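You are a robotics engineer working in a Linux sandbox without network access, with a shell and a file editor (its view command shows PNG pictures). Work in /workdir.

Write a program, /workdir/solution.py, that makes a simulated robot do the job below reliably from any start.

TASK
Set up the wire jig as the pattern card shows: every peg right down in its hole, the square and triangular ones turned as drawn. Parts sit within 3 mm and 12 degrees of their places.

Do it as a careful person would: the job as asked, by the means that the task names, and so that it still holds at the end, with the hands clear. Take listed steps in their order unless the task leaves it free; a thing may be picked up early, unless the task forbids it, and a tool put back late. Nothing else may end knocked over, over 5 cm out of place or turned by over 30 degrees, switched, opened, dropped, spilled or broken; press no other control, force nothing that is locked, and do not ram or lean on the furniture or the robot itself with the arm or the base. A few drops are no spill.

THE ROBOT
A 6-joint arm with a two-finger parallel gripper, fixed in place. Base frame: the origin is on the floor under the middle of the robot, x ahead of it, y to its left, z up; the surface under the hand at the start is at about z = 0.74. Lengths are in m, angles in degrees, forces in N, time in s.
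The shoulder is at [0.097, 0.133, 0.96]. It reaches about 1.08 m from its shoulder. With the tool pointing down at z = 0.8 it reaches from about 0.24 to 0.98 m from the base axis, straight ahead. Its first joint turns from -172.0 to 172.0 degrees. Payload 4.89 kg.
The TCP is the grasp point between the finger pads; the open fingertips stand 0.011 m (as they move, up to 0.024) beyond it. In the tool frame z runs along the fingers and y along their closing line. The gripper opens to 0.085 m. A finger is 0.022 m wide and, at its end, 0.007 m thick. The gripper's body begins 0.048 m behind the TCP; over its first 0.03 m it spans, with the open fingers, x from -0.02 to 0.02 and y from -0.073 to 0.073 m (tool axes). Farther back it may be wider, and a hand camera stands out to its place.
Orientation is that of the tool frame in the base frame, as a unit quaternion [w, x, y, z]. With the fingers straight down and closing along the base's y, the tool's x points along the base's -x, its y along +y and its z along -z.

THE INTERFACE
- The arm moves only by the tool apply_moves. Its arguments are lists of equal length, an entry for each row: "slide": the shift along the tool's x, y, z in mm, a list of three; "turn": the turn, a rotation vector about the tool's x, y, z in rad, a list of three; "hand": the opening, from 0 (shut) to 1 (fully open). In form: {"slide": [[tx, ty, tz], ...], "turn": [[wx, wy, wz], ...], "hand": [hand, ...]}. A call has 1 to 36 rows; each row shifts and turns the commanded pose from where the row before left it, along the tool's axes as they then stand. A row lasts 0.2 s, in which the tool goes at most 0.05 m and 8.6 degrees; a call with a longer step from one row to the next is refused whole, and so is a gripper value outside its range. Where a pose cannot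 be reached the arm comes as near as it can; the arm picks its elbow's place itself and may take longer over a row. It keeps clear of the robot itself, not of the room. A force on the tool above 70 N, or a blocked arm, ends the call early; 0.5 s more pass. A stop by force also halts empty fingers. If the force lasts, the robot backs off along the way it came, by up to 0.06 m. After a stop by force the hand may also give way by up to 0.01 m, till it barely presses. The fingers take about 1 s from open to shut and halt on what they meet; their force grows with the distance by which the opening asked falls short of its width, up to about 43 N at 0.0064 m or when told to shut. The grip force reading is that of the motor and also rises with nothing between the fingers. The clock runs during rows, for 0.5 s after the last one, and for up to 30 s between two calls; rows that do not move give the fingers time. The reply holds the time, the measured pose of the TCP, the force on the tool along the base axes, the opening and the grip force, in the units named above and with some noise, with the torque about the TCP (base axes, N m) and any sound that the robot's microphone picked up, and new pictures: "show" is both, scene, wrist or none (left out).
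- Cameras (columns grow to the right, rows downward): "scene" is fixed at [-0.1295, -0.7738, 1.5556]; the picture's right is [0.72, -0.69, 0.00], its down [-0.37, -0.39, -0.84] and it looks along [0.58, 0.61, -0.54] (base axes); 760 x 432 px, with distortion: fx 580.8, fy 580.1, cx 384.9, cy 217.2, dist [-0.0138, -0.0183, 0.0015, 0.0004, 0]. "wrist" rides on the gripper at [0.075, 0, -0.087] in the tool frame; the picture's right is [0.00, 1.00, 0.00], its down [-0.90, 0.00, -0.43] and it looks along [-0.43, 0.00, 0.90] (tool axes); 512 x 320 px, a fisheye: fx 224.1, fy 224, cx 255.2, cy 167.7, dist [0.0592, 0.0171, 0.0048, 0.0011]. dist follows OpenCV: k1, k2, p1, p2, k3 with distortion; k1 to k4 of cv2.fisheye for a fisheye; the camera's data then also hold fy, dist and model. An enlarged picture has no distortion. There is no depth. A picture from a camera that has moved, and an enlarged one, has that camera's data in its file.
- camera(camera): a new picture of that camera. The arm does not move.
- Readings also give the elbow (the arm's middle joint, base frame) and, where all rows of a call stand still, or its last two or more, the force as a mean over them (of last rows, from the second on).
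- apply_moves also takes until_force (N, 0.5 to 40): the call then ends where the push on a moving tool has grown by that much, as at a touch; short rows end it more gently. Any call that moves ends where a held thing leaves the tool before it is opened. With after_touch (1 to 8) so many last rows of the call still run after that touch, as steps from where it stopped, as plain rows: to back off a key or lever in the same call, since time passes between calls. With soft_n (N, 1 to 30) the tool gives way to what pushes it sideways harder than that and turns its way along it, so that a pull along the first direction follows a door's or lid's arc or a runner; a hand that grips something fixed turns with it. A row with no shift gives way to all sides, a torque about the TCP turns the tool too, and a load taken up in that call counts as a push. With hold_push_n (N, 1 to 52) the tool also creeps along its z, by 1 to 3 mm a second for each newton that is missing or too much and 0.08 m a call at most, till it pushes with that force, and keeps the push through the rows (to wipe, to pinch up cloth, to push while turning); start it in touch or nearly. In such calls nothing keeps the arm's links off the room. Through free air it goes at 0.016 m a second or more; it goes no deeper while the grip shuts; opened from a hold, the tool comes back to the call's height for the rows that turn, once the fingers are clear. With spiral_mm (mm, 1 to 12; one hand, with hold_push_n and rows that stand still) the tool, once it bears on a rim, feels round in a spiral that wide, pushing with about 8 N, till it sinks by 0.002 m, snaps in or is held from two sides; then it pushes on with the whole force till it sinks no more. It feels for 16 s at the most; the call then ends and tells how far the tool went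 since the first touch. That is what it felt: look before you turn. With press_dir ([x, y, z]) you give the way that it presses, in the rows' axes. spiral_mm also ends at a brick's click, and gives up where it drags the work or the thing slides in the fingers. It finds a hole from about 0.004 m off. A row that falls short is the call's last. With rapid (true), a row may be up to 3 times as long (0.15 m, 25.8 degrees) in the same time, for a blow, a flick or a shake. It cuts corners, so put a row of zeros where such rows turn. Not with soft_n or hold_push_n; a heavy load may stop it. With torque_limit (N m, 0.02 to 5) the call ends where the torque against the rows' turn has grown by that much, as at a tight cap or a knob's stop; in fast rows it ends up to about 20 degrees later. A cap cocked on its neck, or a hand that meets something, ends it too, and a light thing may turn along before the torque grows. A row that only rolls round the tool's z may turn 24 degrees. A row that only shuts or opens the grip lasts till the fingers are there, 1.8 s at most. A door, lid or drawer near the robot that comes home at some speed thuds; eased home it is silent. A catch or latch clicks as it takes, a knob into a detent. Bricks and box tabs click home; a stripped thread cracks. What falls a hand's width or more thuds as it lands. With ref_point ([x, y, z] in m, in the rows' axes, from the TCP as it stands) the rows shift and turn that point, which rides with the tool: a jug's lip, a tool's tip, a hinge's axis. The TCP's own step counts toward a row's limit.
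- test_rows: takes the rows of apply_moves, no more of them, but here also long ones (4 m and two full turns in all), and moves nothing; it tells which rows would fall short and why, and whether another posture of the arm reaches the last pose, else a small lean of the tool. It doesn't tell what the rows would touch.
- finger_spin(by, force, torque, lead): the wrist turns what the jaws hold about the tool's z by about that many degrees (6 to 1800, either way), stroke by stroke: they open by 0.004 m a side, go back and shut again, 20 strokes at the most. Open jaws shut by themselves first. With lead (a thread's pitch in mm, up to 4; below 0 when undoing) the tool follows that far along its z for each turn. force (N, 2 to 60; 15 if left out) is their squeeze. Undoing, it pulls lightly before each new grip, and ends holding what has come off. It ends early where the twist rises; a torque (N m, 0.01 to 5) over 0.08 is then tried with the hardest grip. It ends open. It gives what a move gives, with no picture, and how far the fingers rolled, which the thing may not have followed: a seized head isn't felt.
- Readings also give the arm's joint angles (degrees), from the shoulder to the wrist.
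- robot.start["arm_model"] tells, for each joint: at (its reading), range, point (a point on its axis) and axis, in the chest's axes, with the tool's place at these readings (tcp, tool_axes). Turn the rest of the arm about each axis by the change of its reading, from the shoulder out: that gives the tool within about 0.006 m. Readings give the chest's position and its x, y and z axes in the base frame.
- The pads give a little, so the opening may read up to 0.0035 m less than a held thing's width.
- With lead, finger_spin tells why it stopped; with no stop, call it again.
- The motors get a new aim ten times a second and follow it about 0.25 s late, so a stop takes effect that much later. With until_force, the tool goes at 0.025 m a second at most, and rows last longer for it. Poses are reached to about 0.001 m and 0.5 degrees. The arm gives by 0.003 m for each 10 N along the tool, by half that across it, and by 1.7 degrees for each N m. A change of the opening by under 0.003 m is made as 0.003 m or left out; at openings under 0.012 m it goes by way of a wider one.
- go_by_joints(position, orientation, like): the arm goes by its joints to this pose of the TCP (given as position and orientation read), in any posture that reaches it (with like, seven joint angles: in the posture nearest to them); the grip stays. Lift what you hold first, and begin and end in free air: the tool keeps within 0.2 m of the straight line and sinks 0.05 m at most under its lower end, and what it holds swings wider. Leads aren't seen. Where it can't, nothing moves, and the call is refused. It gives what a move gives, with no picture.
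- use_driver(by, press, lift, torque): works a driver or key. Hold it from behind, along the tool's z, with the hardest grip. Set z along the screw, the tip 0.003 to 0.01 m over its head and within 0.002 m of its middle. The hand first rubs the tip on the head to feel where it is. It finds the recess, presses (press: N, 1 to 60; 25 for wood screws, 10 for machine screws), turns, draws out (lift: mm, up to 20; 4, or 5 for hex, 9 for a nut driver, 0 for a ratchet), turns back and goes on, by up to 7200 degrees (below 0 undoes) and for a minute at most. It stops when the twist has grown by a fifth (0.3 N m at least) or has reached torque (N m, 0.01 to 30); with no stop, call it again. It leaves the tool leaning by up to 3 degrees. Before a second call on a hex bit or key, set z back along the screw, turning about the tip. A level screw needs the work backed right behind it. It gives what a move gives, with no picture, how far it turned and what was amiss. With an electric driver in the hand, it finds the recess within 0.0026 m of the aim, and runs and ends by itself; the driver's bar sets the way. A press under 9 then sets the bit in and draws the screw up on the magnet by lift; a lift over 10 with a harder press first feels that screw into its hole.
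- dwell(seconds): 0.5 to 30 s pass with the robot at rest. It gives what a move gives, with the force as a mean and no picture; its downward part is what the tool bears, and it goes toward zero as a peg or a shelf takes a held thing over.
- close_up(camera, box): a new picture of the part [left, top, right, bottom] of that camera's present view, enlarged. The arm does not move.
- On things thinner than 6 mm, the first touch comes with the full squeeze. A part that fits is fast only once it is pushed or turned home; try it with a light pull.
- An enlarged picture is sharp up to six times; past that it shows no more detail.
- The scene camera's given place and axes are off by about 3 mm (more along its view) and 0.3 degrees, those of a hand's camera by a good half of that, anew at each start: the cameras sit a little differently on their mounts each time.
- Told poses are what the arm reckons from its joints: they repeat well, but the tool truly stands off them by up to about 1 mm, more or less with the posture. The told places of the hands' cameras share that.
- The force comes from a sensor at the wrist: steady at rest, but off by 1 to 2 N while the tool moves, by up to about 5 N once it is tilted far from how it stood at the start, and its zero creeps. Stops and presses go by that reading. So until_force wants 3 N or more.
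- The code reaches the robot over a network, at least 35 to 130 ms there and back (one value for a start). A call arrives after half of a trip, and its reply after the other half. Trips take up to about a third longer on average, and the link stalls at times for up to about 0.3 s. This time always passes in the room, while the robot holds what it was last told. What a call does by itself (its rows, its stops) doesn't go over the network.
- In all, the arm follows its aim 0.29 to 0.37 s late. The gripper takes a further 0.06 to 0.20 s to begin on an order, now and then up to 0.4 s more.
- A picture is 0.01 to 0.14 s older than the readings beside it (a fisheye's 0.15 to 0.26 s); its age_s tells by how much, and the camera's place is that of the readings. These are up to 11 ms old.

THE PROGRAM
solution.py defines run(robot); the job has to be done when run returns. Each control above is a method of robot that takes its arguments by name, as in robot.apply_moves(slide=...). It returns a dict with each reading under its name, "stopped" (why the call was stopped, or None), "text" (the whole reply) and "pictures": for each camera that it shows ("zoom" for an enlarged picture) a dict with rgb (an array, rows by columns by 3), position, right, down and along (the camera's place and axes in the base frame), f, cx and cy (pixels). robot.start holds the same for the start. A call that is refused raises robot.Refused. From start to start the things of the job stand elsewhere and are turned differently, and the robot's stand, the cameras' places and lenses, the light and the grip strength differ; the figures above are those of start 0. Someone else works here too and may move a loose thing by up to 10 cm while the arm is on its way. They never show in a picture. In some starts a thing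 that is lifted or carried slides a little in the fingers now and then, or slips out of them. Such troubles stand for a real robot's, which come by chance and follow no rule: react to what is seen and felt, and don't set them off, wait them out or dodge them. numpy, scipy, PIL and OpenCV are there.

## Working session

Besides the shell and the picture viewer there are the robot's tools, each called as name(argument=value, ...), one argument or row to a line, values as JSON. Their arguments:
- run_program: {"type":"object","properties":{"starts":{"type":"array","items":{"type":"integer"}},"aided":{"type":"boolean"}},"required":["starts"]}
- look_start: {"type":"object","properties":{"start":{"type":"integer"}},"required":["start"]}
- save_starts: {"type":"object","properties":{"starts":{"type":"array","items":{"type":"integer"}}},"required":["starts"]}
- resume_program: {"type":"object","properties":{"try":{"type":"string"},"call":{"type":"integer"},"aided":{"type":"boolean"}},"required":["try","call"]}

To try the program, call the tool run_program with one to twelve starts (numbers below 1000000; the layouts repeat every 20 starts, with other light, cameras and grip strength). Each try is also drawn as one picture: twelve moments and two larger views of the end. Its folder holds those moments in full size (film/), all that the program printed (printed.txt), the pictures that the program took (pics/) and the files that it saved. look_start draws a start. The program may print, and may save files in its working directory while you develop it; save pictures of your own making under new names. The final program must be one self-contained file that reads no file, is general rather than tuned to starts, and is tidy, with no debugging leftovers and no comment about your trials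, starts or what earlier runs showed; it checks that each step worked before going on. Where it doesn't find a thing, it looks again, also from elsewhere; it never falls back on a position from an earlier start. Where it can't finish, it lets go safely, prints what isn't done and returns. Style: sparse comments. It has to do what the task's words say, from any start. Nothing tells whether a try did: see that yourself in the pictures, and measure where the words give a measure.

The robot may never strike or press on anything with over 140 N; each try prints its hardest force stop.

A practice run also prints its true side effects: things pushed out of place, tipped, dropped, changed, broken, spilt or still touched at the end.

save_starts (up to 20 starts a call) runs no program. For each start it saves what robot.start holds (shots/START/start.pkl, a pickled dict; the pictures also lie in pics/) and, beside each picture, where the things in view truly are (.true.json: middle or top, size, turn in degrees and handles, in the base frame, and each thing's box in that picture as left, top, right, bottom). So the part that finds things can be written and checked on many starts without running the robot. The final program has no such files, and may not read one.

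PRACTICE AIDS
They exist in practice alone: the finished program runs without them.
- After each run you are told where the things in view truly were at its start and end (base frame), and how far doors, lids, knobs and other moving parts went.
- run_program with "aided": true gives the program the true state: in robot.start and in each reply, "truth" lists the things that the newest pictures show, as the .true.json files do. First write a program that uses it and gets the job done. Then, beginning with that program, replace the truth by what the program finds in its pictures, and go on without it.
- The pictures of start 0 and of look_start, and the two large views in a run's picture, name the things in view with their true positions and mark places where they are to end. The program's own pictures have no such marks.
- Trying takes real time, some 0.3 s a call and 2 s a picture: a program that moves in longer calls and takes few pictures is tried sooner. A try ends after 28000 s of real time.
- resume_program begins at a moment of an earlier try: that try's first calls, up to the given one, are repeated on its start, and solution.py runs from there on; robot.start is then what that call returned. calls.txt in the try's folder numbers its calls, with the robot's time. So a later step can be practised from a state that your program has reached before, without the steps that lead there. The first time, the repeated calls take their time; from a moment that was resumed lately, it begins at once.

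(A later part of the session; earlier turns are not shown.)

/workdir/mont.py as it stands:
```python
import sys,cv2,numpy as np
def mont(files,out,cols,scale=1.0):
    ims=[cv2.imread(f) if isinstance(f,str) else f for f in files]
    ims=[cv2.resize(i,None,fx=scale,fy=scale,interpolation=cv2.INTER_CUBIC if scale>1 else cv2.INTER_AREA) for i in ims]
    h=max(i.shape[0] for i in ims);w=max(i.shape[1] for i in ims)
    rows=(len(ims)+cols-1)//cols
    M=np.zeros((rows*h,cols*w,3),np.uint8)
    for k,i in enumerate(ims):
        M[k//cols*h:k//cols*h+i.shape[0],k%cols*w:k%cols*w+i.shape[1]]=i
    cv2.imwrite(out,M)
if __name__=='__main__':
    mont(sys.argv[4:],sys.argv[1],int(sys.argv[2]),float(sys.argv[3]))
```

run_program(
  starts=[6,7,8,9,13,15,16,18],
  aided=true,
)

```text
start 6: the program ran to its end; ended at 38 s after 31 calls; force stops 0; side effects: none; picture: runs/004_start6/film.png
truly, at the start (base frame, m): large round peg middle [0.675, -0.26, 0.769], turned -90.0 degrees; medium round peg middle [0.675, 0.13, 0.769], turned -90.0 degrees; medium round peg middle [0.792, -0.188, 0.767], turned -156.0 degrees; medium round peg middle [0.567, 0.217, 0.761], turned -91.0 degrees; square peg middle [0.62, 0.13, 0.769], turned -45.0 degrees; square peg middle [0.666, -0.385, 0.767], turned -49.0 degrees; triangular peg middle [0.672, 0.179, 0.769], turned -60.0 degrees; small round peg middle [0.631, -0.177, 0.767], turned -15.0 degrees; small round peg middle [0.73, 0.13, 0.769], turned -90.0 degrees; small round peg middle [0.62, -0.26, 0.769], turned -90.0 degrees; small round peg middle [0.62, 0.18, 0.769], turned -90.0 degrees; small round peg middle [0.73, -0.26, 0.769], turned -90.0 degrees; small round peg middle [0.675, 0.23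, 0.769], turned -90.0 degrees; steel peg plate middle [0.675, -0.04, 0.76], turned -90.0 degrees; grey project board middle [0.675, -0.04, 0.752], turned -90.0 degrees
truly, at the end (base frame, m): large round peg middle [0.675, -0.26, 0.769], turned -90.0 degrees; medium round peg middle [0.792, -0.188, 0.767], turned -156.0 degrees; medium round peg middle [0.567, 0.217, 0.761], turned -91.0 degrees; square peg middle [0.62, 0.13, 0.769], turned -45.0 degrees; square peg middle [0.666, -0.385, 0.767], turned -49.0 degrees; triangular peg middle [0.672, 0.179, 0.769], turned -60.0 degrees; small round peg middle [0.631, -0.177, 0.767], turned -15.0 degrees; small round peg middle [0.73, 0.13, 0.769], turned -90.0 degrees; small round peg middle [0.62, 0.18, 0.769], turned -90.0 degrees; small round peg middle [0.73, -0.26, 0.769], turned -90.0 degrees; small round peg middle [0.675, 0.23, 0.769], turned -90.0 degrees; steel peg plate middle [0.675, -0.04, 0.76], turned -90.0 degrees; grey project board middle [0.675, -0.04, 0.752], turned -90.0 degrees
8
card [164.   9. 344. 189.] 2.34 times; it has an f, cx and cy of its own 524.5 259.6 455.9
go [ 0.71  -0.04   0.908] -> [0.2 0.  0.1] [0.   0.11 0.  ] None [-0.6, 0.5, 1.5] 0.0853 0.1 8.2
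cal [149.   1. 359. 211.] 1.94 times; it has an f, cx and cy of its own 433.9 261.9 414.4
go [ 0.675 -0.01   0.908] -> [-0.1 -0.8 -0.3] [ 0.06 -0.25 -0.14] None [0.5, 0.1, 0.4] 0.0853 0.1 11.6
cal [144.   7. 354. 217.] 1.96 times; it has an f, cx and cy of its own 439.3 273.1 400.9
go [0.675 0.03  0.878] -> [ 0.1 -0.3 -0.4] [ 0.04 -0.27 -0.17] None [-1.2, 0.0, -0.8] 0.0853 0.1 15.0
cal [132.  37. 342. 247.] 2.06 times; it has an f, cx and cy of its own 461.1 306.0 326.0
go [ 0.675 -0.11   0.878] -> [ 0.  -0.5  0.4] [-0.04  0.14 -0.09] None [0.1, 0.4, 0.8] 0.0853 0.0 17.6
cal [166.  37. 376. 247.] 2.06 times; it has an f, cx and cy of its own 462.2 214.9 325.8
go [ 0.675 -0.07   0.908] -> [ 0.2 -0.4 -0.4] [-0.16 -0.01 -0.34] None [-0.4, 0.2, 0.7] 0.0853 0.1 21.0
cal [154.   6. 364. 216.] 1.95 times; it has an f, cx and cy of its own 437.4 248.0 405.0
go [ 0.675 -0.04   0.838] -> [ 0.4 -0.7 -0.2] [-0.07 -0.1  -0.47] None [-0.5, 1.3, 1.3] 0.0853 0.0 24.5
cal [150.  48. 360. 258.] 2.10 times; it has an f, cx and cy of its own 471.4 259.0 298.5
go [ 0.666 -0.385  0.84 ] -> [-0.9 -0.5  0.2] [ 0.11  0.11 -0.11] None [-0.8, 1.1, -0.1] 0.0512 0.0 27.3
square peg [209. 122. 299. 212.] 5.55 times; it has an f, cx and cy of its own 1244.6 262.7 265.7
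go [ 0.675 -0.26   0.84 ] -> [-0.6 -0.1  0. ] [ 0.    0.11 -0.11] None [-0.8, 0.5, -0.1] 0.0512 0.1 29.1
large round peg [209. 123. 299. 213.] 5.55 times; it has an f, cx and cy of its own 1244.6 268.4 260.1
go [ 0.792 -0.188  0.84 ] -> [-0.6 -0.1 -0.1] [ 0.    0.11 -0.11] None [-0.6, 0.8, 0.5] 0.0512 0.0 31.1
medium round peg [209. 122. 299. 212.] 5.55 times; it has an f, cx and cy of its own 1244.6 268.7 265.4
go [ 0.631 -0.177  0.84 ] -> [-0.6  0.3 -0.5] [ 0.    0.11 -0.11] None [-0.7, -0.2, 0.7] 0.0512 0.1 33.1
small round peg [208. 122. 298. 212.] 5.55 times; it has an f, cx and cy of its own 1244.6 268.7 265.4
go [0.672 0.179 0.84 ] -> [ 0.3  0.2 -0.6] [ 0.11  0.11 -0.11] None [-0.2, 0.4, -0.1] 0.0512 0.1 35.9
triangular peg [208. 122. 298. 212.] 5.55 times; it has an f, cx and cy of its own 1244.6 268.7 265.4
go [0.567 0.217 0.84 ] -> [ 0.2  0.6 -0.4] [ 0.11  0.11 -0.11] None [-0.8, 0.5, 0.7] 0.0512 0.1 37.7
medium round peg [208. 118. 298. 208.] 5.55 times; it has an f, cx and cy of its own 1243.0 274.3 288.8
62.62158155441284

start 7: the program ran to its end; ended at 36 s after 29 calls; force stops 0; side effects: none; picture: runs/004_start7/film.png
truly, at the start (base frame, m): large round peg middle [0.625, -0.26, 0.769], turned -90.0 degrees; medium round peg middle [0.625, 0.13, 0.769], turned -90.0 degrees; medium round peg middle [0.744, -0.209, 0.767], turned 16.0 degrees; medium round peg middle [0.57, 0.23, 0.769], turned -90.0 degrees; square peg middle [0.57, 0.13, 0.769], turned -45.0 degrees; square peg middle [0.621, -0.406, 0.767], turned 75.0 degrees; triangular peg middle [0.622, 0.178, 0.769], turned -60.0 degrees; small round peg middle [0.582, -0.162, 0.758], turned -2.0 degrees; small round peg middle [0.68, 0.13, 0.769], turned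 -90.0 degrees; small round peg middle [0.57, -0.26, 0.769], turned -90.0 degrees; small round peg middle [0.57, 0.18, 0.769], turned -90.0 degrees; small round peg middle [0.68, -0.26, 0.769], turned -90.0 degrees; small round peg middle [0.625, 0.23, 0.769], turned -90.0 degrees; steel peg plate middle [0.625, -0.04, 0.76], turned -90.0 degrees; grey project board middle [0.625, -0.04, 0.752], turned -90.0 degrees; pattern card middle [0.897, -0.04, 0.873], turned -90.0 degrees
truly, at the end (base frame, m): medium round peg middle [0.625, 0.13, 0.769], turned -90.0 degrees; medium round peg middle [0.744, -0.209, 0.767], turned 16.0 degrees; medium round peg middle [0.57, 0.23, 0.769], turned -90.0 degrees; square peg middle [0.57, 0.13, 0.769], turned -45.0 degrees; triangular peg middle [0.622, 0.178, 0.769], turned -60.0 degrees; small round peg middle [0.582, -0.162, 0.758], turned -2.0 degrees; small round peg middle [0.68, 0.13, 0.769], turned -90.0 degrees; small round peg middle [0.57, 0.18, 0.769], turned -90.0 degrees; small round peg middle [0.68, -0.26, 0.769], turned -90.0 degrees; small round peg middle [0.625, 0.23, 0.769], turned -90.0 degrees; steel peg plate middle [0.625, -0.04, 0.76], turned -90.0 degrees; grey project board middle [0.625, -0.04, 0.752], turned -90.0 degrees; pattern card middle [0.897, -0.04, 0.873], turned -90.0 degrees
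[306.   0. 506. 199.] 0.97 times; it has an f, cx and cy of its own 218.2 43.9 467.8
go [ 0.675 -0.04   1.15 ] -> [ 0.1 -0.3  0.1] [-0.07  0.12 -0.15] None [-0.6, -0.2, -1.5] 0.0852 0.1 5.7
card [166.   9. 346. 189.] 2.34 times; it has an f, cx and cy of its own 523.3 256.5 458.2
go [ 0.66  -0.04   0.908] -> [ 0.   0.1 -0.6] [ 0.    0.   -0.11] None [-0.4, -0.5, 0.2] 0.0852 0.1 8.1
cal [150.   1. 360. 211.] 1.94 times; it has an f, cx and cy of its own 433.9 256.4 414.0
go [ 0.625 -0.01   0.908] -> [ 0.1  0.4 -0.2] [ 0.06 -0.25  0.02] None [-0.1, -0.9, -0.6] 0.0852 0.1 11.5
cal [146.   6. 356. 216.] 1.95 times; it has an f, cx and cy of its own 437.4 270.3 405.6
go [0.625 0.03  0.878] -> [ 0.2 -0.1 -0.2] [-0.07 -0.25 -0.06] None [-0.4, -1.0, 0.8] 0.0852 0.1 14.9
cal [134.  37. 344. 247.] 2.06 times; it has an f, cx and cy of its own 460.6 303.3 328.6
go [ 0.625 -0.11   0.878] -> [ 0.2 -0.2 -0.5] [ 0.07  0.02 -0.11] None [-0.1, 0.5, -0.6] 0.0852 0.0 17.5
cal [167.  37. 377. 247.] 2.06 times; it has an f, cx and cy of its own 460.9 209.4 328.6
go [ 0.625 -0.07   0.908] -> [ 0.3 -0.2  0.2] [-0.16 -0.01 -0.02] None [-0.1, -0.8, 0.1] 0.0852 0.1 20.9
cal [155.   6. 365. 216.] 1.95 times; it has an f, cx and cy of its own 437.4 242.4 405.5
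go [ 0.625 -0.04   0.838] -> [ 0.2 -0.6 -0.2] [-0.23  0.13 -0.02] None [-0.1, -0.9, -0.1] 0.0852 0.0 24.3
cal [152.  48. 362. 258.] 2.10 times; it has an f, cx and cy of its own 471.4 253.5 298.3
go [ 0.621 -0.406  0.84 ] -> [-0.5 -0.4 -0.3] [-0.23  0.11  0.11] None [-0.2, -0.2, 0.1] 0.0512 0.1 27.3
square peg [211. 121. 301. 211.] 5.56 times; it has an f, cx and cy of its own 1246.2 251.2 265.8
go [ 0.625 -0.26   0.84 ] -> [ 0.  -0.5  0.2] [-0.23  0.11  0.11] None [-0.3, -0.9, 0.2] 0.0512 0.0 29.3
large round peg [211. 121. 301. 211.] 5.56 times; it has an f, cx and cy of its own 1246.2 251.2 265.8
go [ 0.744 -0.209  0.84 ] -> [ 0.1 -0.6  0. ] [-0.23  0.11  0.11] None [-0.3, -0.8, -0.1] 0.0512 0.0 31.1
medium round peg [212. 120. 302. 210.] 5.56 times; it has an f, cx and cy of its own 1246.2 251.2 271.7
go [ 0.582 -0.162  0.84 ] -> [ 0.3 -0.4  0.5] [-0.23  0.11  0.11] None [0.1, -0.5, -0.1] 0.0512 0.1 33.1
small round peg [211. 115. 301. 205.] 5.54 times; it has an f, cx and cy of its own 1241.3 250.9 300.3
go [0.622 0.178 0.84 ] -> [ 0.7 -0.7 -0.2] [-0.23  0.11  0.11] None [-0.3, -0.7, 0.0] 0.0512 0.1 36.0
triangular peg [212. 121. 302. 211.] 5.56 times; it has an f, cx and cy of its own 1246.2 251.2 271.7
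57.29093861579895

start 8: the program ran to its end; ended at 34 s after 29 calls; force stops 0; side effects: none; picture: runs/004_start8/film.png
truly, at the start (base frame, m): large round peg middle [0.625, -0.26, 0.769], turned -90.0 degrees; medium round peg middle [0.625, 0.13, 0.769], turned -90.0 degrees; medium round peg middle [0.772, -0.221, 0.767], turned 57.0 degrees; medium round peg middle [0.57, 0.23, 0.769], turned -90.0 degrees; square peg middle [0.57, 0.13, 0.769], turned -45.0 degrees; square peg middle [0.625, -0.31, 0.769], turned -45.0 degrees; triangular peg middle [0.622, 0.178, 0.769], turned -60.0 degrees; small round peg middle [0.591, -0.161, 0.767], turned -35.0 degrees; small round peg middle [0.65, 0.094, 0.767], turned 168.0 degrees; small round peg middle [0.57, -0.26, 0.769], turned -90.0 degrees; small round peg middle [0.57, 0.18, 0.769], turned -90.0 degrees; small round peg middle [0.68, -0.26, 0.769], turned -90.0 degrees; small round peg middle [0.625, 0.23, 0.769], turned -90.0 degrees; steel peg plate middle [0.625, -0.04, 0.76], turned -90.0 degrees; grey project board middle [0.625, -0.04, 0.752], turned -90.0 degrees
truly, at the end (base frame, m): medium round peg middle [0.625, 0.13, 0.769], turned -90.0 degrees; medium round peg middle [0.772, -0.221, 0.767], turned 57.0 degrees; medium round peg middle [0.57, 0.23, 0.769], turned -90.0 degrees; square peg middle [0.57, 0.13, 0.769], turned -45.0 degrees; triangular peg middle [0.622, 0.178, 0.769], turned -60.0 degrees; small round peg middle [0.591, -0.161, 0.767], turned -35.0 degrees; small round peg middle [0.65, 0.094, 0.767], turned 168.0 degrees; small round peg middle [0.57, 0.18, 0.769], turned -90.0 degrees; small round peg middle [0.68, -0.26,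 0.769], turned -90.0 degrees; small round peg middle [0.625, 0.23, 0.769], turned -90.0 degrees; steel peg plate middle [0.625, -0.04, 0.76], turned -90.0 degrees; grey project board middle [0.625, -0.04, 0.752], turned -90.0 degrees; pattern card middle [0.897, -0.04, 0.873], turned -90.0 degrees
.5 445.3
survey [306.   0. 506. 200.] 0.97 times; it has an f, cx and cy of its own 217.0 46.5 465.2
go [ 0.675 -0.04   1.15 ] -> [-0.5  0.1  0.9] [ 0.08 -0.24 -0.22] None [-2.4, 2.4, -2.6] 0.0852 0.1 5.8
card [166.   8. 346. 188.] 2.33 times; it has an f, cx and cy of its own 523.1 253.3 458.4
go [ 0.66  -0.04   0.908] -> [-0.9  0.1  0.3] [ 0.11 -0.11 -0.11] None [0.0, 0.3, 0.1] 0.0852 0.1 8.1
cal [151.   4. 361. 214.] 1.94 times; it has an f, cx and cy of its own 435.8 256.4 409.4
go [ 0.625 -0.01   0.908] -> [-0.4  0.   0.6] [ 0.32 -0.03  0.02] None [0.0, -0.3, -0.5] 0.0852 0.1 11.6
cal [146.   8. 356. 218.] 1.96 times; it has an f, cx and cy of its own 439.3 270.3 400.6
go [0.625 0.03  0.878] -> [-0.4  0.2  0.8] [ 0.04 -0.14 -0.09] None [0.0, -1.3, -0.9] 0.0852 0.2 14.9
cal [135.  39. 345. 249.] 2.06 times; it has an f, cx and cy of its own 462.4 300.5 323.2
go [ 0.625 -0.11   0.878] -> [0.5 0.  0.7] [-0.04 -0.14  0.09] None [-0.8, 0.9, -0.1] 0.0852 0.1 17.4
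cal [168.  38. 378. 248.] 2.06 times; it has an f, cx and cy of its own 462.4 209.4 323.3
go [ 0.625 -0.07   0.908] -> [0.  0.  0.6] [ 0.01 -0.16 -0.02] None [0.3, -0.4, -0.4] 0.0852 0.2 20.6
cal [156.   8. 366. 218.] 1.96 times; it has an f, cx and cy of its own 440.0 239.7 398.3
go [ 0.625 -0.04   0.838] -> [-0.1 -0.4  0.8] [-0.11  0.02 -0.01] None [-0.6, 0.8, -0.4] 0.0852 0.1 23.9
cal [152.  50. 362. 260.] 2.11 times; it has an f, cx and cy of its own 473.3 250.8 290.4
go [ 0.625 -0.26   0.84 ] -> [ 0.2 -0.2  0. ] [ 0.23 -0.23  0.11] None [0.0, 0.3, 0.2] 0.0512 0.1 25.9
large round peg [211. 123. 301. 213.] 5.55 times; it has an f, cx and cy of its own 1244.6 251.2 254.2
go [ 0.772 -0.221  0.84 ] -> [0.  0.5 0.6] [ 0.11 -0.23  0.11] None [-0.4, -0.5, -0.1] 0.0512 0.0 27.8
medium round peg [211. 122. 301. 212.] 5.56 times; it has an f, cx and cy of its own 1246.2 257.1 259.8
go [ 0.591 -0.161  0.84 ] -> [0.6 0.2 0.3] [ 0.11 -0.23  0.11] None [-0.7, -0.3, -0.6] 0.0512 0.1 29.9
small round peg [211. 122. 301. 212.] 5.56 times; it has an f, cx and cy of its own 1246.2 251.2 265.8
go [0.65  0.094 0.84 ] -> [-0.4  0.2  0.3] [ 0.11 -0.23  0.11] None [0.0, -0.1, -0.3] 0.0512 0.1 32.2
small round peg [211. 123. 301. 213.] 5.56 times; it has an f, cx and cy of its own 1246.2 251.2 259.8
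go [0.622 0.178 0.84 ] -> [-0.7  0.4  0.2] [ 0.11 -0.23  0.11] None [0.5, -0.3, 0.3] 0.0512 0.0 33.6
triangular peg [211. 124. 301. 214.] 5.55 times; it has an f, cx and cy of its own 1244.6 257.1 248.2
55.676109313964844

start 9: the program ran to its end; ended at 39 s after 29 calls; force stops 0; side effects: none; picture: runs/004_start9/film.png
truly, at the start (base frame, m): large round peg middle [0.725, -0.31, 0.769], turned -90.0 degrees; medium round peg middle [0.725, 0.08, 0.769], turned -90.0 degrees; medium round peg middle [0.767, -0.207, 0.761], turned 1.0 degrees; medium round peg middle [0.67, 0.18, 0.769], turned -90.0 degrees; square peg middle [0.68, 0.041, 0.767], turned -140.0 degrees; square peg middle [0.703, -0.448, 0.767], turned -172.0 degrees; triangular peg middle [0.722, 0.128, 0.769], turned -60.0 degrees; small round peg middle [0.67, -0.26, 0.769], turned -90.0 degrees; small round peg middle [0.78, 0.08, 0.769], turned -90.0 degrees; small round peg middle [0.67, -0.31, 0.769], turned -90.0 degrees; small round peg middle [0.67, 0.13, 0.769], turned -90.0 degrees; small round peg middle [0.78, -0.31, 0.769], turned -90.0 degrees; small round peg middle [0.725, 0.18, 0.769], turned -90.0 degrees
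truly, at the end (base frame, m): large round peg middle [0.725, -0.31, 0.769], turned -90.0 degrees; medium round peg middle [0.725, 0.08, 0.769], turned -90.0 degrees; medium round peg middle [0.767, -0.207, 0.761], turned 1.0 degrees; medium round peg middle [0.67, 0.18, 0.769], turned -90.0 degrees; square peg middle [0.68, 0.041, 0.767], turned -140.0 degrees; square peg middle [0.703, -0.448, 0.767], turned -172.0 degrees; triangular peg middle [0.722, 0.128, 0.769], turned -60.0 degrees; small round peg middle [0.67, -0.26, 0.769], turned -90.0 degrees; small round peg middle [0.78, 0.08, 0.769], turned -90.0 degrees; small round peg middle [0.67, -0.31, 0.769], turned -90.0 degrees; small round peg middle [0.67, 0.13, 0.769], turned -90.0 degrees; small round peg middle [0.78, -0.31, 0.769], turned -90.0 degrees; small round peg middle [0.725, 0.18, 0.769], turned -90.0 degrees; steel peg plate middle [0.725, -0.09, 0.76], turned -90.0 degrees; grey project board middle [0.725, -0.09, 0.752], turned -90.0 degrees; pattern card middle [0.997, -0.09, 0.873], turned -90.0 degrees
n 457.6 259.2 447.8
survey [305.   0. 505. 199.] 0.97 times; it has an f, cx and cy of its own 218.3 43.7 467.9
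go [ 0.775 -0.09   1.15 ] -> [-0.3 -0.3 -0.2] [ 0.11 -0.13  0.04] None [-1.5, 0.1, -0.2] 0.0852 0.0 6.8
card [164.   8. 344. 188.] 2.34 times; it has an f, cx and cy of its own 523.3 259.6 458.5
go [ 0.76  -0.09   0.908] -> [-0.4  0.1 -0.2] [-0.23  0.    0.  ] None [-0.1, 0.6, 0.7] 0.0852 0.0 9.3
cal [150.   1. 360. 211.] 1.94 times; it has an f, cx and cy of its own 433.9 259.2 414.3
go [ 0.725 -0.06   0.908] -> [0.  0.3 0. ] [ 0.    0.   -0.14] None [-0.2, -0.4, 0.3] 0.0852 0.0 12.8
cal [144.   6. 354. 216.] 1.95 times; it has an f, cx and cy of its own 437.2 275.8 405.9
go [ 0.725 -0.02   0.878] -> [ 0.4 -0.  -0.3] [-0.07  0.02  0.11] None [-0.3, 1.8, 0.4] 0.0852 0.0 16.3
cal [133.  36. 343. 246.] 2.05 times; it has an f, cx and cy of its own 460.4 306.1 328.6
go [ 0.725 -0.16   0.878] -> [-0.3  0.8 -0.6] [ 0.18 -0.2  -0.16] None [-0.4, -0.7, 0.8] 0.0852 0.1 19.9
cal [165.  37. 375. 247.] 2.06 times; it has an f, cx and cy of its own 461.5 214.9 328.4
go [ 0.725 -0.12   0.908] -> [-0.2 -0.2  0. ] [-0.16 -0.01 -0.02] None [-0.1, -0.1, 0.0] 0.0852 0.1 24.3
cal [155.   6. 365. 216.] 1.95 times; it has an f, cx and cy of its own 437.4 245.2 405.1
go [ 0.725 -0.09   0.838] -> [ 0.  -0.3 -0.1] [ 0.1  -0.1   0.12] None [-0.1, 0.0, 0.4] 0.0852 0.0 27.8
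cal [149.  47. 359. 257.] 2.10 times; it has an f, cx and cy of its own 471.4 259.0 298.5
go [ 0.703 -0.448  0.84 ] -> [-0.9 -0.7 -0.7] [-0.11  0.11  0.  ] None [0.1, 0.4, 0.2] 0.0513 0.1 30.6
square peg [210. 121. 300. 211.] 5.56 times; it has an f, cx and cy of its own 1246.2 257.1 265.8
go [ 0.725 -0.31   0.84 ] -> [-0.4 -0.9 -0.9] [-0.23  0.    0.  ] None [-0.1, -0.1, 0.7] 0.0513 0.0 32.7
large round peg [211. 122. 301. 212.] 5.56 times; it has an f, cx and cy of its own 1246.2 257.1 265.8
go [ 0.767 -0.207  0.84 ] -> [-0.1 -0.9 -0.8] [-0.23  0.    0.  ] None [-0.2, -0.1, 0.5] 0.0513 0.1 34.6
medium round peg [211. 117. 301. 207.] 5.55 times; it has an f, cx and cy of its own 1243.0 257.1 288.8
go [0.68  0.041 0.84 ] -> [ 0.3 -0.6 -0.3] [-0.23  0.    0.  ] None [0.0, -0.1, -0.2] 0.0513 0.1 37.0
square peg [210. 120. 300. 210.] 5.55 times; it has an f, cx and cy of its own 1244.6 256.8 277.3
go [0.722 0.128 0.84 ] -> [ 0.4 -0.4 -0.1] [0. 0. 0.] None [-0.3, 0.3, 0.6] 0.0513 0.1 38.9
triangular peg [210. 121. 300. 211.] 5.55 times; it has an f, cx and cy of its own 1244.6 262.7 271.3
60.34600591659546

start 13: the program ran to its end; ended at 36 s after 29 calls; force stops 0; side effects: none; picture: runs/004_start13/film.png
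truly, at the start (base frame, m): large round peg middle [0.625, -0.26, 0.769], turned -90.0 degrees; medium round peg middle [0.625, 0.13, 0.769], turned -90.0 degrees; medium round peg middle [0.726, -0.177, 0.767], turned -139.0 degrees; medium round peg middle [0.57, 0.23, 0.769], turned -90.0 degrees; square peg middle [0.574, 0.074, 0.76], turned 174.0 degrees; square peg middle [0.631, -0.345, 0.767], turned 116.0 degrees; triangular peg middle [0.622, 0.178, 0.769], turned -60.0 degrees; small round peg middle [0.57, -0.21, 0.769], turned -90.0 degrees; small round peg middle [0.68, 0.13, 0.769], turned -90.0 degrees; small round peg middle [0.57, -0.26, 0.769], turned -90.0 degrees; small round peg middle [0.57, 0.18, 0.769], turned -90.0 degrees; small round peg middle [0.68, -0.26, 0.769], turned -90.0 degrees; small round peg middle [0.625, 0.23, 0.769], turned -90.0 degrees; steel peg plate middle [0.625, -0.04, 0.76], turned -90.0 degrees
truly, at the end (base frame, m): large round peg middle [0.625, -0.26, 0.769], turned -90.0 degrees; medium round peg middle [0.625, 0.13, 0.769], turned -90.0 degrees; medium round peg middle [0.726, -0.177, 0.767], turned -139.0 degrees; medium round peg middle [0.57, 0.23, 0.769], turned -90.0 degrees; square peg middle [0.574, 0.074, 0.76], turned 174.0 degrees; square peg middle [0.631, -0.345, 0.767], turned 116.0 degrees; triangular peg middle [0.622, 0.178, 0.769], turned -60.0 degrees; small round peg middle [0.57, -0.21, 0.769], turned -90.0 degrees; small round peg middle [0.68, 0.13, 0.769], turned -90.0 degrees; small round peg middle [0.57, -0.26, 0.769], turned -90.0 degrees; small round peg middle [0.57, 0.18, 0.769], turned -90.0 degrees; small round peg middle [0.68, -0.26, 0.769], turned -90.0 degrees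; small round peg middle [0.625, 0.23, 0.769], turned -90.0 degrees; steel peg plate middle [0.625, -0.04, 0.76], turned -90.0 degrees; grey project board middle [0.625, -0.04, 0.752], turned -90.0 degrees; pattern card middle [0.899, -0.035, 0.873], turned -90.0 degrees
own 457.6 259.2 445.7
survey [305.   1. 505. 201.] 0.97 times; it has an f, cx and cy of its own 217.1 46.3 465.4
go [ 0.675 -0.04   1.15 ] -> [-0.3  0.   0.3] [ 0.04 -0.13 -0.11] None [-2.0, -0.8, -1.2] 0.0852 0.0 6.6
card [165.  10. 345. 190.] 2.34 times; it has an f, cx and cy of its own 524.5 259.6 455.9
go [ 0.66  -0.04   0.908] -> [-0.2 -0.2  0.8] [-0.23 -0.11  0.  ] None [-0.1, -0.1, 0.8] 0.0852 0.0 9.0
cal [150.   4. 360. 214.] 1.94 times; it has an f, cx and cy of its own 435.8 256.4 409.4
go [ 0.625 -0.01   0.908] -> [-0.2  0.2  0.7] [0.09 0.07 0.02] None [0.5, 0.4, 0.0] 0.0852 0.0 12.4
cal [144.   9. 354. 219.] 1.96 times; it has an f, cx and cy of its own 439.8 275.8 398.5
go [0.625 0.03  0.878] -> [-0.1 -0.1  0.5] [0.04 0.   0.  ] None [-1.4, -1.1, -1.7] 0.0852 0.1 15.8
cal [133.  40. 343. 250.] 2.07 times; it has an f, cx and cy of its own 462.8 303.2 320.7
go [ 0.625 -0.11   0.878] -> [ 0.1 -0.4  1. ] [ 0.07 -0.04 -0.36] None [1.6, 1.8, 0.7] 0.0852 0.0 18.4
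cal [166.  39. 376. 249.] 2.07 times; it has an f, cx and cy of its own 462.8 215.0 323.1
go [ 0.625 -0.07   0.908] -> [ 0.1 -0.4  0.3] [ 0.09 -0.07 -0.18] None [-0.2, 0.2, -0.4] 0.0852 0.0 21.8
cal [154.   9. 364. 219.] 1.96 times; it has an f, cx and cy of its own 440.2 245.2 397.9
go [ 0.625 -0.04   0.838] -> [-0.4 -0.2  0.3] [-0.22  0.13 -0.13] None [-0.7, 0.4, 0.1] 0.0852 0.1 25.2
cal [150.  52. 360. 262.] 2.12 times; it has an f, cx and cy of its own 474.0 259.2 287.8
go [ 0.631 -0.345  0.84 ] -> [-0.6 -0.5  0.6] [-0.23  0.    0.11] None [0.3, 0.5, -0.4] 0.0512 0.0 27.8
square peg [210. 124. 300. 214.] 5.56 times; it has an f, cx and cy of its own 1246.2 257.1 253.9
go [ 0.625 -0.26   0.84 ] -> [ 0.  -0.2  1. ] [-0.34  0.    0.11] None [-0.5, -0.4, -0.1] 0.0512 0.0 29.3
large round peg [210. 124. 300. 214.] 5.56 times; it has an f, cx and cy of its own 1246.2 257.1 253.9
go [ 0.726 -0.177  0.84 ] -> [ 0.1 -0.5  0.4] [-0.34  0.    0.11] None [-0.5, -0.7, 0.0] 0.0512 0.1 31.1
medium round peg [210. 123. 300. 213.] 5.56 times; it has an f, cx and cy of its own 1246.2 257.1 253.9
go [0.574 0.074 0.84 ] -> [0.1 0.3 0.7] [-0.34  0.    0.11] None [0.4, -0.4, 0.2] 0.0512 0.1 33.9
square peg [209. 119. 299. 209.] 5.55 times; it has an f, cx and cy of its own 1244.6 262.7 277.3
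go [0.622 0.178 0.84 ] -> [0.5 0.3 0.2] [-0.34  0.    0.11] None [0.0, 0.1, -0.9] 0.0512 0.1 35.7
triangular peg [209. 124. 299. 214.] 5.55 times; it has an f, cx and cy of its own 1244.6 262.7 254.2
58.26980710029602

start 15: the program ran to its end; ended at 34 s after 27 calls; force stops 0; side effects: none; picture: runs/004_start15/film.png
truly, at the start (base frame, m): large round peg middle [0.725, -0.31, 0.769], turned -90.0 degrees; medium round peg middle [0.725, 0.08, 0.769], turned -90.0 degrees; medium round peg middle [0.849, -0.231, 0.767], turned 158.0 degrees; medium round peg middle [0.67, 0.18, 0.769], turned -90.0 degrees; square peg middle [0.673, 0.03, 0.76], turned 11.0 degrees; square peg middle [0.725, -0.36, 0.769], turned -45.0 degrees; triangular peg middle [0.722, 0.129, 0.769], turned -60.0 degrees; small round peg middle [0.67, -0.26, 0.769], turned -90.0 degrees; small round peg middle [0.78, 0.08, 0.769], turned -90.0 degrees; small round peg middle [0.67, -0.31, 0.769], turned -90.0 degrees; small round peg middle [0.67, 0.13, 0.769], turned -90.0 degrees; small round peg middle [0.78, -0.31, 0.769], turned -90.0 degrees; small round peg middle [0.725, 0.18, 0.769], turned -90.0 degrees; steel peg plate middle [0.725, -0.09, 0.76], turned -90.0 degrees; grey project board middle [0.725, -0.09, 0.752], turned -90.0 degrees
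truly, at the end (base frame, m): medium round peg middle [0.725, 0.08, 0.769], turned -90.0 degrees; medium round peg middle [0.849, -0.231, 0.767], turned 158.0 degrees; medium round peg middle [0.67, 0.18, 0.769], turned -90.0 degrees; square peg middle [0.673, 0.03, 0.76], turned 11.0 degrees; triangular peg middle [0.722, 0.129, 0.769], turned -60.0 degrees; small round peg middle [0.67, 0.13, 0.769], turned -90.0 degrees; small round peg middle [0.78, -0.31, 0.769], turned -90.0 degrees; small round peg middle [0.725, 0.18, 0.769], turned -90.0 degrees; steel peg plate middle [0.725, -0.09, 0.76], turned -90.0 degrees; grey project board middle [0.725, -0.09, 0.752], turned -90.0 degrees; pattern card middle [1.0, -0.112, 0.873], turned -90.0 degrees
, 0.2, 0.1] 0.0851 0.0 3.9
survey [  5.   0. 205. 199.] 0.97 times; it has an f, cx and cy of its own 218.2 467.8 467.8
survey [155.   0. 355. 190.] 2.04 times; it has an f, cx and cy of its own 457.8 256.5 447.6
survey [306.   0. 506. 199.] 0.97 times; it has an f, cx and cy of its own 217.6 45.2 466.4
go [ 0.775 -0.09   1.15 ] -> [0.1 0.  0. ] [ 0.04  0.01 -0.11] None [-1.1, 1.1, -0.2] 0.0851 0.0 6.3
card [165.   9. 345. 189.] 2.34 times; it has an f, cx and cy of its own 523.3 256.5 458.2
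go [ 0.76  -0.09   0.908] -> [-0.4 -0.2 -0.2] [-0.23  0.11  0.  ] None [-0.1, 0.0, 0.5] 0.0851 0.1 8.8
cal [151.   2. 361. 212.] 1.94 times; it has an f, cx and cy of its own 434.9 253.5 411.9
go [ 0.725 -0.06   0.908] -> [-0.1  0.  -0.1] [-0.16  0.01  0.1 ] None [-0.1, 0.0, 0.5] 0.0851 0.1 12.2
cal [145.   7. 355. 217.] 1.96 times; it has an f, cx and cy of its own 439.3 270.3 400.6
go [ 0.725 -0.02   0.878] -> [ 0.  -0.3  0. ] [-0.07 -0.27 -0.17] None [0.6, 0.0, 0.4] 0.0851 0.1 15.7
cal [134.  37. 344. 247.] 2.06 times; it has an f, cx and cy of its own 461.8 300.6 325.9
go [ 0.725 -0.16   0.878] -> [ 0.2 -0.7  0.1] [-0.04 -0.14  0.09] None [-0.9, 0.4, 0.2] 0.0851 0.0 18.3
cal [168.  37. 378. 247.] 2.06 times; it has an f, cx and cy of its own 461.5 209.5 325.9
go [ 0.725 -0.12   0.908] -> [ 0.4 -0.4  0.2] [-0.06 -0.25 -0.18] None [0.2, -0.6, -0.1] 0.0851 0.1 21.7
cal [155.   6. 365. 216.] 1.96 times; it has an f, cx and cy of its own 438.4 245.4 402.8
go [ 0.725 -0.09   0.838] -> [-0.2 -0.9  0.3] [ 0.01  0.02 -0.11] None [0.0, 0.1, -0.1] 0.0851 0.1 25.2
cal [152.  48. 362. 258.] 2.11 times; it has an f, cx and cy of its own 471.9 253.5 295.7
go [ 0.725 -0.31   0.84 ] -> [-0.8 -0.5 -0.2] [-0.23  0.    0.  ] None [-0.2, 0.4, -0.2] 0.0512 0.0 27.4
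large round peg [212. 123. 302. 213.] 5.56 times; it has an f, cx and cy of its own 1246.2 251.2 259.8
go [ 0.849 -0.231  0.84 ] -> [ 0.  -0.5 -0.3] [-0.23  0.    0.  ] None [-0.6, 0.2, -0.1] 0.0512 0.0 29.5
medium round peg [212. 121. 302. 211.] 5.56 times; it has an f, cx and cy of its own 1246.2 251.2 271.7
go [0.673 0.03  0.84 ] -> [ 0.5 -0.8  0.1] [-0.23 -0.11  0.  ] None [0.1, -0.5, -0.3] 0.0512 0.1 32.1
square peg [212. 116. 302. 206.] 5.55 times; it has an f, cx and cy of its own 1243.0 251.2 294.4
go [0.722 0.129 0.84 ] -> [ 0.5 -0.5 -0.1] [-0.23 -0.11  0.  ] None [-0.1, -0.2, -0.1] 0.0512 0.1 34.0
triangular peg [212. 121. 302. 211.] 5.56 times; it has an f, cx and cy of its own 1246.2 251.2 265.8
53.88018822669983

start 16: the program ran to its end; ended at 37 s after 31 calls; force stops 0; side effects: none; picture: runs/004_start16/film.png
truly, at the start (base frame, m): large round peg middle [0.675, -0.31, 0.769], turned -90.0 degrees; medium round peg middle [0.675, 0.08, 0.769], turned -90.0 degrees; medium round peg middle [0.745, -0.212, 0.761], turned 179.0 degrees; medium round peg middle [0.62, 0.18, 0.769], turned -90.0 degrees; square peg middle [0.62, 0.08, 0.769], turned -45.0 degrees; square peg middle [0.675, -0.438, 0.767], turned -55.0 degrees; triangular peg middle [0.672, 0.129, 0.769], turned -60.0 degrees; small round peg middle [0.636, -0.225, 0.767], turned 67.0 degrees; small round peg middle [0.698, 0.036, 0.767], turned 106.0 degrees; small round peg middle [0.62, -0.31, 0.769], turned -90.0 degrees; small round peg middle [0.62, 0.13, 0.769], turned -90.0 degrees; small round peg middle [0.73, -0.31, 0.769], turned -90.0 degrees; small round peg middle [0.675, 0.18, 0.769], turned -90.0 degrees; steel peg plate middle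 [0.675, -0.09, 0.76], turned -90.0 degrees; grey project board middle [0.675, -0.09, 0.752], turned -90.0 degrees
truly, at the end (base frame, m): large round peg middle [0.675, -0.31, 0.769], turned -90.0 degrees; medium round peg middle [0.675, 0.08, 0.769], turned -90.0 degrees; medium round peg middle [0.745, -0.212, 0.761], turned 179.0 degrees; medium round peg middle [0.62, 0.18, 0.769], turned -90.0 degrees; square peg middle [0.62, 0.08, 0.769], turned -45.0 degrees; square peg middle [0.675, -0.438, 0.767], turned -55.0 degrees; triangular peg middle [0.672, 0.129, 0.769], turned -60.0 degrees; small round peg middle [0.636, -0.225, 0.767], turned 67.0 degrees; small round peg middle [0.698, 0.036, 0.767], turned 106.0 degrees; small round peg middle [0.62, -0.31, 0.769], turned -90.0 degrees; small round peg middle [0.62, 0.13, 0.769], turned -90.0 degrees; small round peg middle [0.73, -0.31, 0.769], turned -90.0 degrees; small round peg middle [0.675, 0.18, 0.769], turned -90.0 degrees; steel peg plate middle [0.675, -0.09, 0.76], turned -90.0 degrees; grey project board middle [0.675, -0.09, 0.752], turned -90.0 degrees; pattern card middle [0.951, -0.061, 0.873], turned -90.0 degrees
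.7] 0.0851 0.0 6.4
card [164.  10. 344. 190.] 2.34 times; it has an f, cx and cy of its own 524.2 262.8 456.1
go [ 0.71  -0.09   0.908] -> [-0.2 -0.8  0.4] [ 0.11 -0.11  0.  ] None [0.0, 0.7, 0.2] 0.0851 0.1 8.7
cal [149.   3. 359. 213.] 1.94 times; it has an f, cx and cy of its own 434.9 259.0 412.0
go [ 0.675 -0.06   0.908] -> [0.3 0.1 0.1] [ 0.32 -0.03 -0.3 ] None [-0.4, 0.5, -0.5] 0.0851 0.0 12.0
cal [144.   7. 354. 217.] 1.96 times; it has an f, cx and cy of its own 439.0 275.7 401.0
go [ 0.675 -0.02   0.878] -> [-0.1 -0.5  0.3] [ 0.04 -0.2   0.16] None [0.9, -0.4, -1.0] 0.0851 0.1 15.3
cal [133.  39. 343. 249.] 2.06 times; it has an f, cx and cy of its own 461.8 305.9 323.4
go [ 0.675 -0.16   0.878] -> [ 0.6 -0.9  0.2] [-0.04 -0.22 -0.05] None [-1.4, 1.7, 0.8] 0.0851 0.0 17.8
cal [166.  38. 376. 248.] 2.06 times; it has an f, cx and cy of its own 461.9 212.2 326.0
go [ 0.675 -0.12   0.908] -> [ 0.6 -0.9  0. ] [-0.16 -0.01 -0.02] None [0.0, 0.0, 0.2] 0.0851 0.0 21.1
cal [154.   7. 364. 217.] 1.96 times; it has an f, cx and cy of its own 439.4 248.0 400.2
go [ 0.675 -0.09   0.838] -> [ 0.4 -0.7  0.1] [ 0.25  0.13 -0.21] None [0.0, 0.5, -0.4] 0.0851 0.1 24.4
cal [149.  50. 359. 260.] 2.11 times; it has an f, cx and cy of its own 472.6 262.0 293.1
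go [ 0.675 -0.438  0.84 ] -> [-1.1 -0.7 -0.8] [0.11 0.23 0.  ] None [0.1, 1.3, -0.3] 0.0512 0.1 27.2
square peg [209. 125. 299. 215.] 5.55 times; it has an f, cx and cy of its own 1244.6 262.7 248.2
go [ 0.675 -0.31   0.84 ] -> [-0.4 -0.3 -0.6] [0.11 0.23 0.  ] None [0.1, 0.8, -0.2] 0.0512 0.0 28.9
large round peg [209. 125. 299. 215.] 5.55 times; it has an f, cx and cy of its own 1244.6 268.4 248.2
go [ 0.636 -0.225  0.84 ] -> [ 0.2 -0.6 -0.6] [0.11 0.23 0.  ] None [-0.1, 0.3, 0.3] 0.0512 0.1 30.6
small round peg [209. 123. 299. 213.] 5.55 times; it has an f, cx and cy of its own 1244.6 262.7 254.2
go [ 0.745 -0.212  0.84 ] -> [-0.5 -0.2 -0.5] [0.11 0.23 0.  ] None [0.1, 0.6, -0.1] 0.0512 0.0 32.5
medium round peg [209. 121. 299. 211.] 5.55 times; it has an f, cx and cy of its own 1244.6 268.7 271.3
go [0.698 0.036 0.84 ] -> [ 0.8 -0.5 -0.3] [0.11 0.23 0.11] None [0.4, 0.3, 0.2] 0.0512 0.1 34.9
small round peg [209. 122. 299. 212.] 5.55 times; it has an f, cx and cy of its own 1244.6 268.4 260.1
go [0.672 0.129 0.84 ] -> [ 0.4 -1.3 -0.5] [0.11 0.23 0.  ] None [-0.1, 0.7, 0.0] 0.0512 0.0 36.6
triangular peg [210. 124. 300. 214.] 5.55 times; it has an f, cx and cy of its own 1244.6 262.7 254.2
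62.74898552894592

start 18: the program ran to its end; ended at 36 s after 29 calls; force stops 0; side effects: none; picture: runs/004_start18/film.png
truly, at the start (base frame, m): large round peg middle [0.675, -0.31, 0.769], turned -90.0 degrees; medium round peg middle [0.675, 0.08, 0.769], turned -90.0 degrees; medium round peg middle [0.805, -0.253, 0.767], turned -22.0 degrees; medium round peg middle [0.62, 0.18, 0.769], turned -90.0 degrees; square peg middle [0.62, 0.08, 0.769], turned -45.0 degrees; square peg middle [0.675, -0.36, 0.769], turned -45.0 degrees; triangular peg middle [0.672, 0.129, 0.769], turned -60.0 degrees; small round peg middle [0.651, -0.212, 0.767], turned 11.0 degrees; small round peg middle [0.708, 0.028, 0.758], turned 1.0 degrees; small round peg middle [0.62, -0.31, 0.769], turned -90.0 degrees; small round peg middle [0.62, 0.13, 0.769], turned -90.0 degrees; small round peg middle [0.73, -0.31, 0.769], turned -90.0 degrees; small round peg middle [0.675, 0.18, 0.769], turned -90.0 degrees; steel peg plate middle [0.675, -0.09, 0.76], turned -90.0 degrees; grey project board middle [0.675, -0.09, 0.752], turned -90.0 degrees; pattern card middle [0.947, -0.09, 0.873], turned -90.0 degrees
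truly, at the end (base frame, m): medium round peg middle [0.675, 0.08, 0.769], turned -90.0 degrees; medium round peg middle [0.805, -0.253, 0.767], turned -22.0 degrees; medium round peg middle [0.62, 0.18, 0.769], turned -90.0 degrees; square peg middle [0.62, 0.08, 0.769], turned -45.0 degrees; triangular peg middle [0.672, 0.129, 0.769], turned -60.0 degrees; small round peg middle [0.651, -0.212, 0.767], turned 11.0 degrees; small round peg middle [0.708, 0.028, 0.758], turned 1.0 degrees; small round peg middle [0.62, 0.13, 0.769], turned -90.0 degrees; small round peg middle [0.675, 0.18, 0.769], turned -90.0 degrees; steel peg plate middle [0.675, -0.09, 0.76], turned -90.0 degrees; grey project board middle [0.675, -0.09, 0.752], turned -90.0 degrees; pattern card middle [0.947, -0.09, 0.873], turned -90.0 degrees
vey [305.   0. 505. 199.] 0.97 times; it has an f, cx and cy of its own 217.7 45.0 466.6
go [ 0.725 -0.09   1.15 ] -> [ 0.1  0.5 -0.1] [ 0.04  0.01 -0.11] None [-2.0, 0.7, 1.0] 0.0853 0.1 5.9
card [165.   9. 345. 189.] 2.34 times; it has an f, cx and cy of its own 524.5 259.6 455.9
go [ 0.71  -0.09   0.908] -> [-0.2  0.1 -0.1] [ 0.   -0.11  0.  ] None [-0.2, 0.1, -0.5] 0.0853 0.1 8.3
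cal [149.   2. 359. 212.] 1.94 times; it has an f, cx and cy of its own 434.7 261.9 412.0
go [ 0.675 -0.06   0.908] -> [ 0.3  0.1 -0.4] [-0.09 -0.07 -0.23] None [-0.3, -0.2, -0.8] 0.0853 0.0 11.8
cal [144.   8. 354. 218.] 1.96 times; it has an f, cx and cy of its own 439.3 273.1 400.9
go [ 0.675 -0.02   0.878] -> [ 0.  -0.5  0.1] [0.04 0.05 0.22] None [-0.1, 0.1, 1.0] 0.0853 0.1 15.2
cal [133.  38. 343. 248.] 2.06 times; it has an f, cx and cy of its own 461.8 305.9 323.4
go [ 0.675 -0.16   0.878] -> [-0.3 -0.8 -0.3] [-0.04 -0.22 -0.05] None [-0.9, 0.3, -2.1] 0.0853 0.1 18.0
cal [167.  38. 377. 248.] 2.06 times; it has an f, cx and cy of its own 462.6 212.2 323.2
go [ 0.675 -0.12   0.908] -> [-0.6 -0.4 -0.4] [ 0.01 -0.16  0.14] None [-0.2, 0.0, -0.8] 0.0853 0.0 21.4
cal [155.   7. 365. 217.] 1.96 times; it has an f, cx and cy of its own 439.4 245.2 400.4
go [ 0.675 -0.09   0.838] -> [ 0.2 -0.6 -0.2] [ 0.02  0.13 -0.23] None [-0.6, 0.1, 0.0] 0.0853 0.0 24.9
cal [149.  49. 359. 259.] 2.11 times; it has an f, cx and cy of its own 472.8 259.0 293.1
go [ 0.675 -0.31   0.84 ] -> [-0.3 -0.9 -0.3] [ 0.   -0.11 -0.11] None [-0.7, 0.6, -0.7] 0.0513 0.1 27.1
large round peg [210. 123. 300. 213.] 5.55 times; it has an f, cx and cy of its own 1244.6 262.7 254.2
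go [ 0.805 -0.253  0.84 ] -> [-0.1 -0.6 -0.5] [ 0.   -0.11 -0.11] None [-0.5, 0.1, 0.0] 0.0513 0.0 29.1
medium round peg [209. 122. 299. 212.] 5.55 times; it has an f, cx and cy of its own 1244.6 262.7 265.7
go [ 0.651 -0.212  0.84 ] -> [-0.1 -0.4  0.1] [-0.11 -0.11 -0.11] None [0.2, 0.1, -0.8] 0.0513 0.0 31.1
small round peg [209. 122. 299. 212.] 5.55 times; it has an f, cx and cy of its own 1244.6 262.7 265.7
go [0.708 0.028 0.84 ] -> [ 0.  -0.3 -0.4] [ 0.    0.   -0.11] None [-0.6, -0.1, -0.5] 0.0513 0.1 33.5
small round peg [209. 117. 299. 207.] 5.55 times; it has an f, cx and cy of its own 1243.0 263.1 289.1
go [0.672 0.129 0.84 ] -> [-0.1 -0.6 -0.4] [ 0.    0.   -0.11] None [-0.4, 0.0, -1.0] 0.0513 0.2 35.3
triangular peg [209. 123. 299. 213.] 5.55 times; it has an f, cx and cy of its own 1244.6 262.7 254.2
59.191039085388184
```

```bash
cd /workdir; ls -la --time-style=full-iso runs/004*/film.png; cat > ld.py <<'E'
import pickle,cv2,numpy as np
from mont import mont
def load(run): return pickle.load(open(f'runs/{run}/log.pkl','rb'))
def bgr(o,c='zoom'): return np.ascontiguousarray(o['pictures'][c]['rgb'][...,::-1])
E
python3 - <<'E'
from ld import *
S=[6,7,8,9,13,15,16,18]
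P=[];A=[]
for s in S:
    L=load(f'004_start{s}')
    P+=[bgr(o) for n,o,p,R in L if n.endswith('peg')]
    A+=[bgr(o) for n,o,p,R in L if n in('survey','card')]+[bgr(o) for n,o,p,R in L if n in('cal',)][1:6:4]
mont(P,'v/a.png',8,0.48)
mont(A[:24],'v/b.png',6,0.64)
mont(A[24:],'v/c.png',6,0.64)
E
```

```text
-rw-r--r-- 1 agent agent 1269084 1970-01-01 00:00:00.000000000 +0000 runs/004_start13/film.png
-rw-r--r-- 1 agent agent 1153778 1970-01-01 00:00:00.000000000 +0000 runs/004_start15/film.png
-rw-r--r-- 1 agent agent 1227994 1970-01-01 00:00:00.000000000 +0000 runs/004_start16/film.png
-rw-r--r-- 1 agent agent 1189151 1970-01-01 00:00:00.000000000 +0000 runs/004_start18/film.png
-rw-r--r-- 1 agent agent 1238294 1970-01-01 00:00:00.000000000 +0000 runs/004_start6/film.png
-rw-r--r-- 1 agent agent 1123362 1970-01-01 00:00:00.000000000 +0000 runs/004_start7/film.png
-rw-r--r-- 1 agent agent 1163862 1970-01-01 00:00:00.000000000 +0000 runs/004_start8/film.png
-rw-r--r-- 1 agent agent 1187371 1970-01-01 00:00:00.000000000 +0000 runs/004_start9/film.png
```

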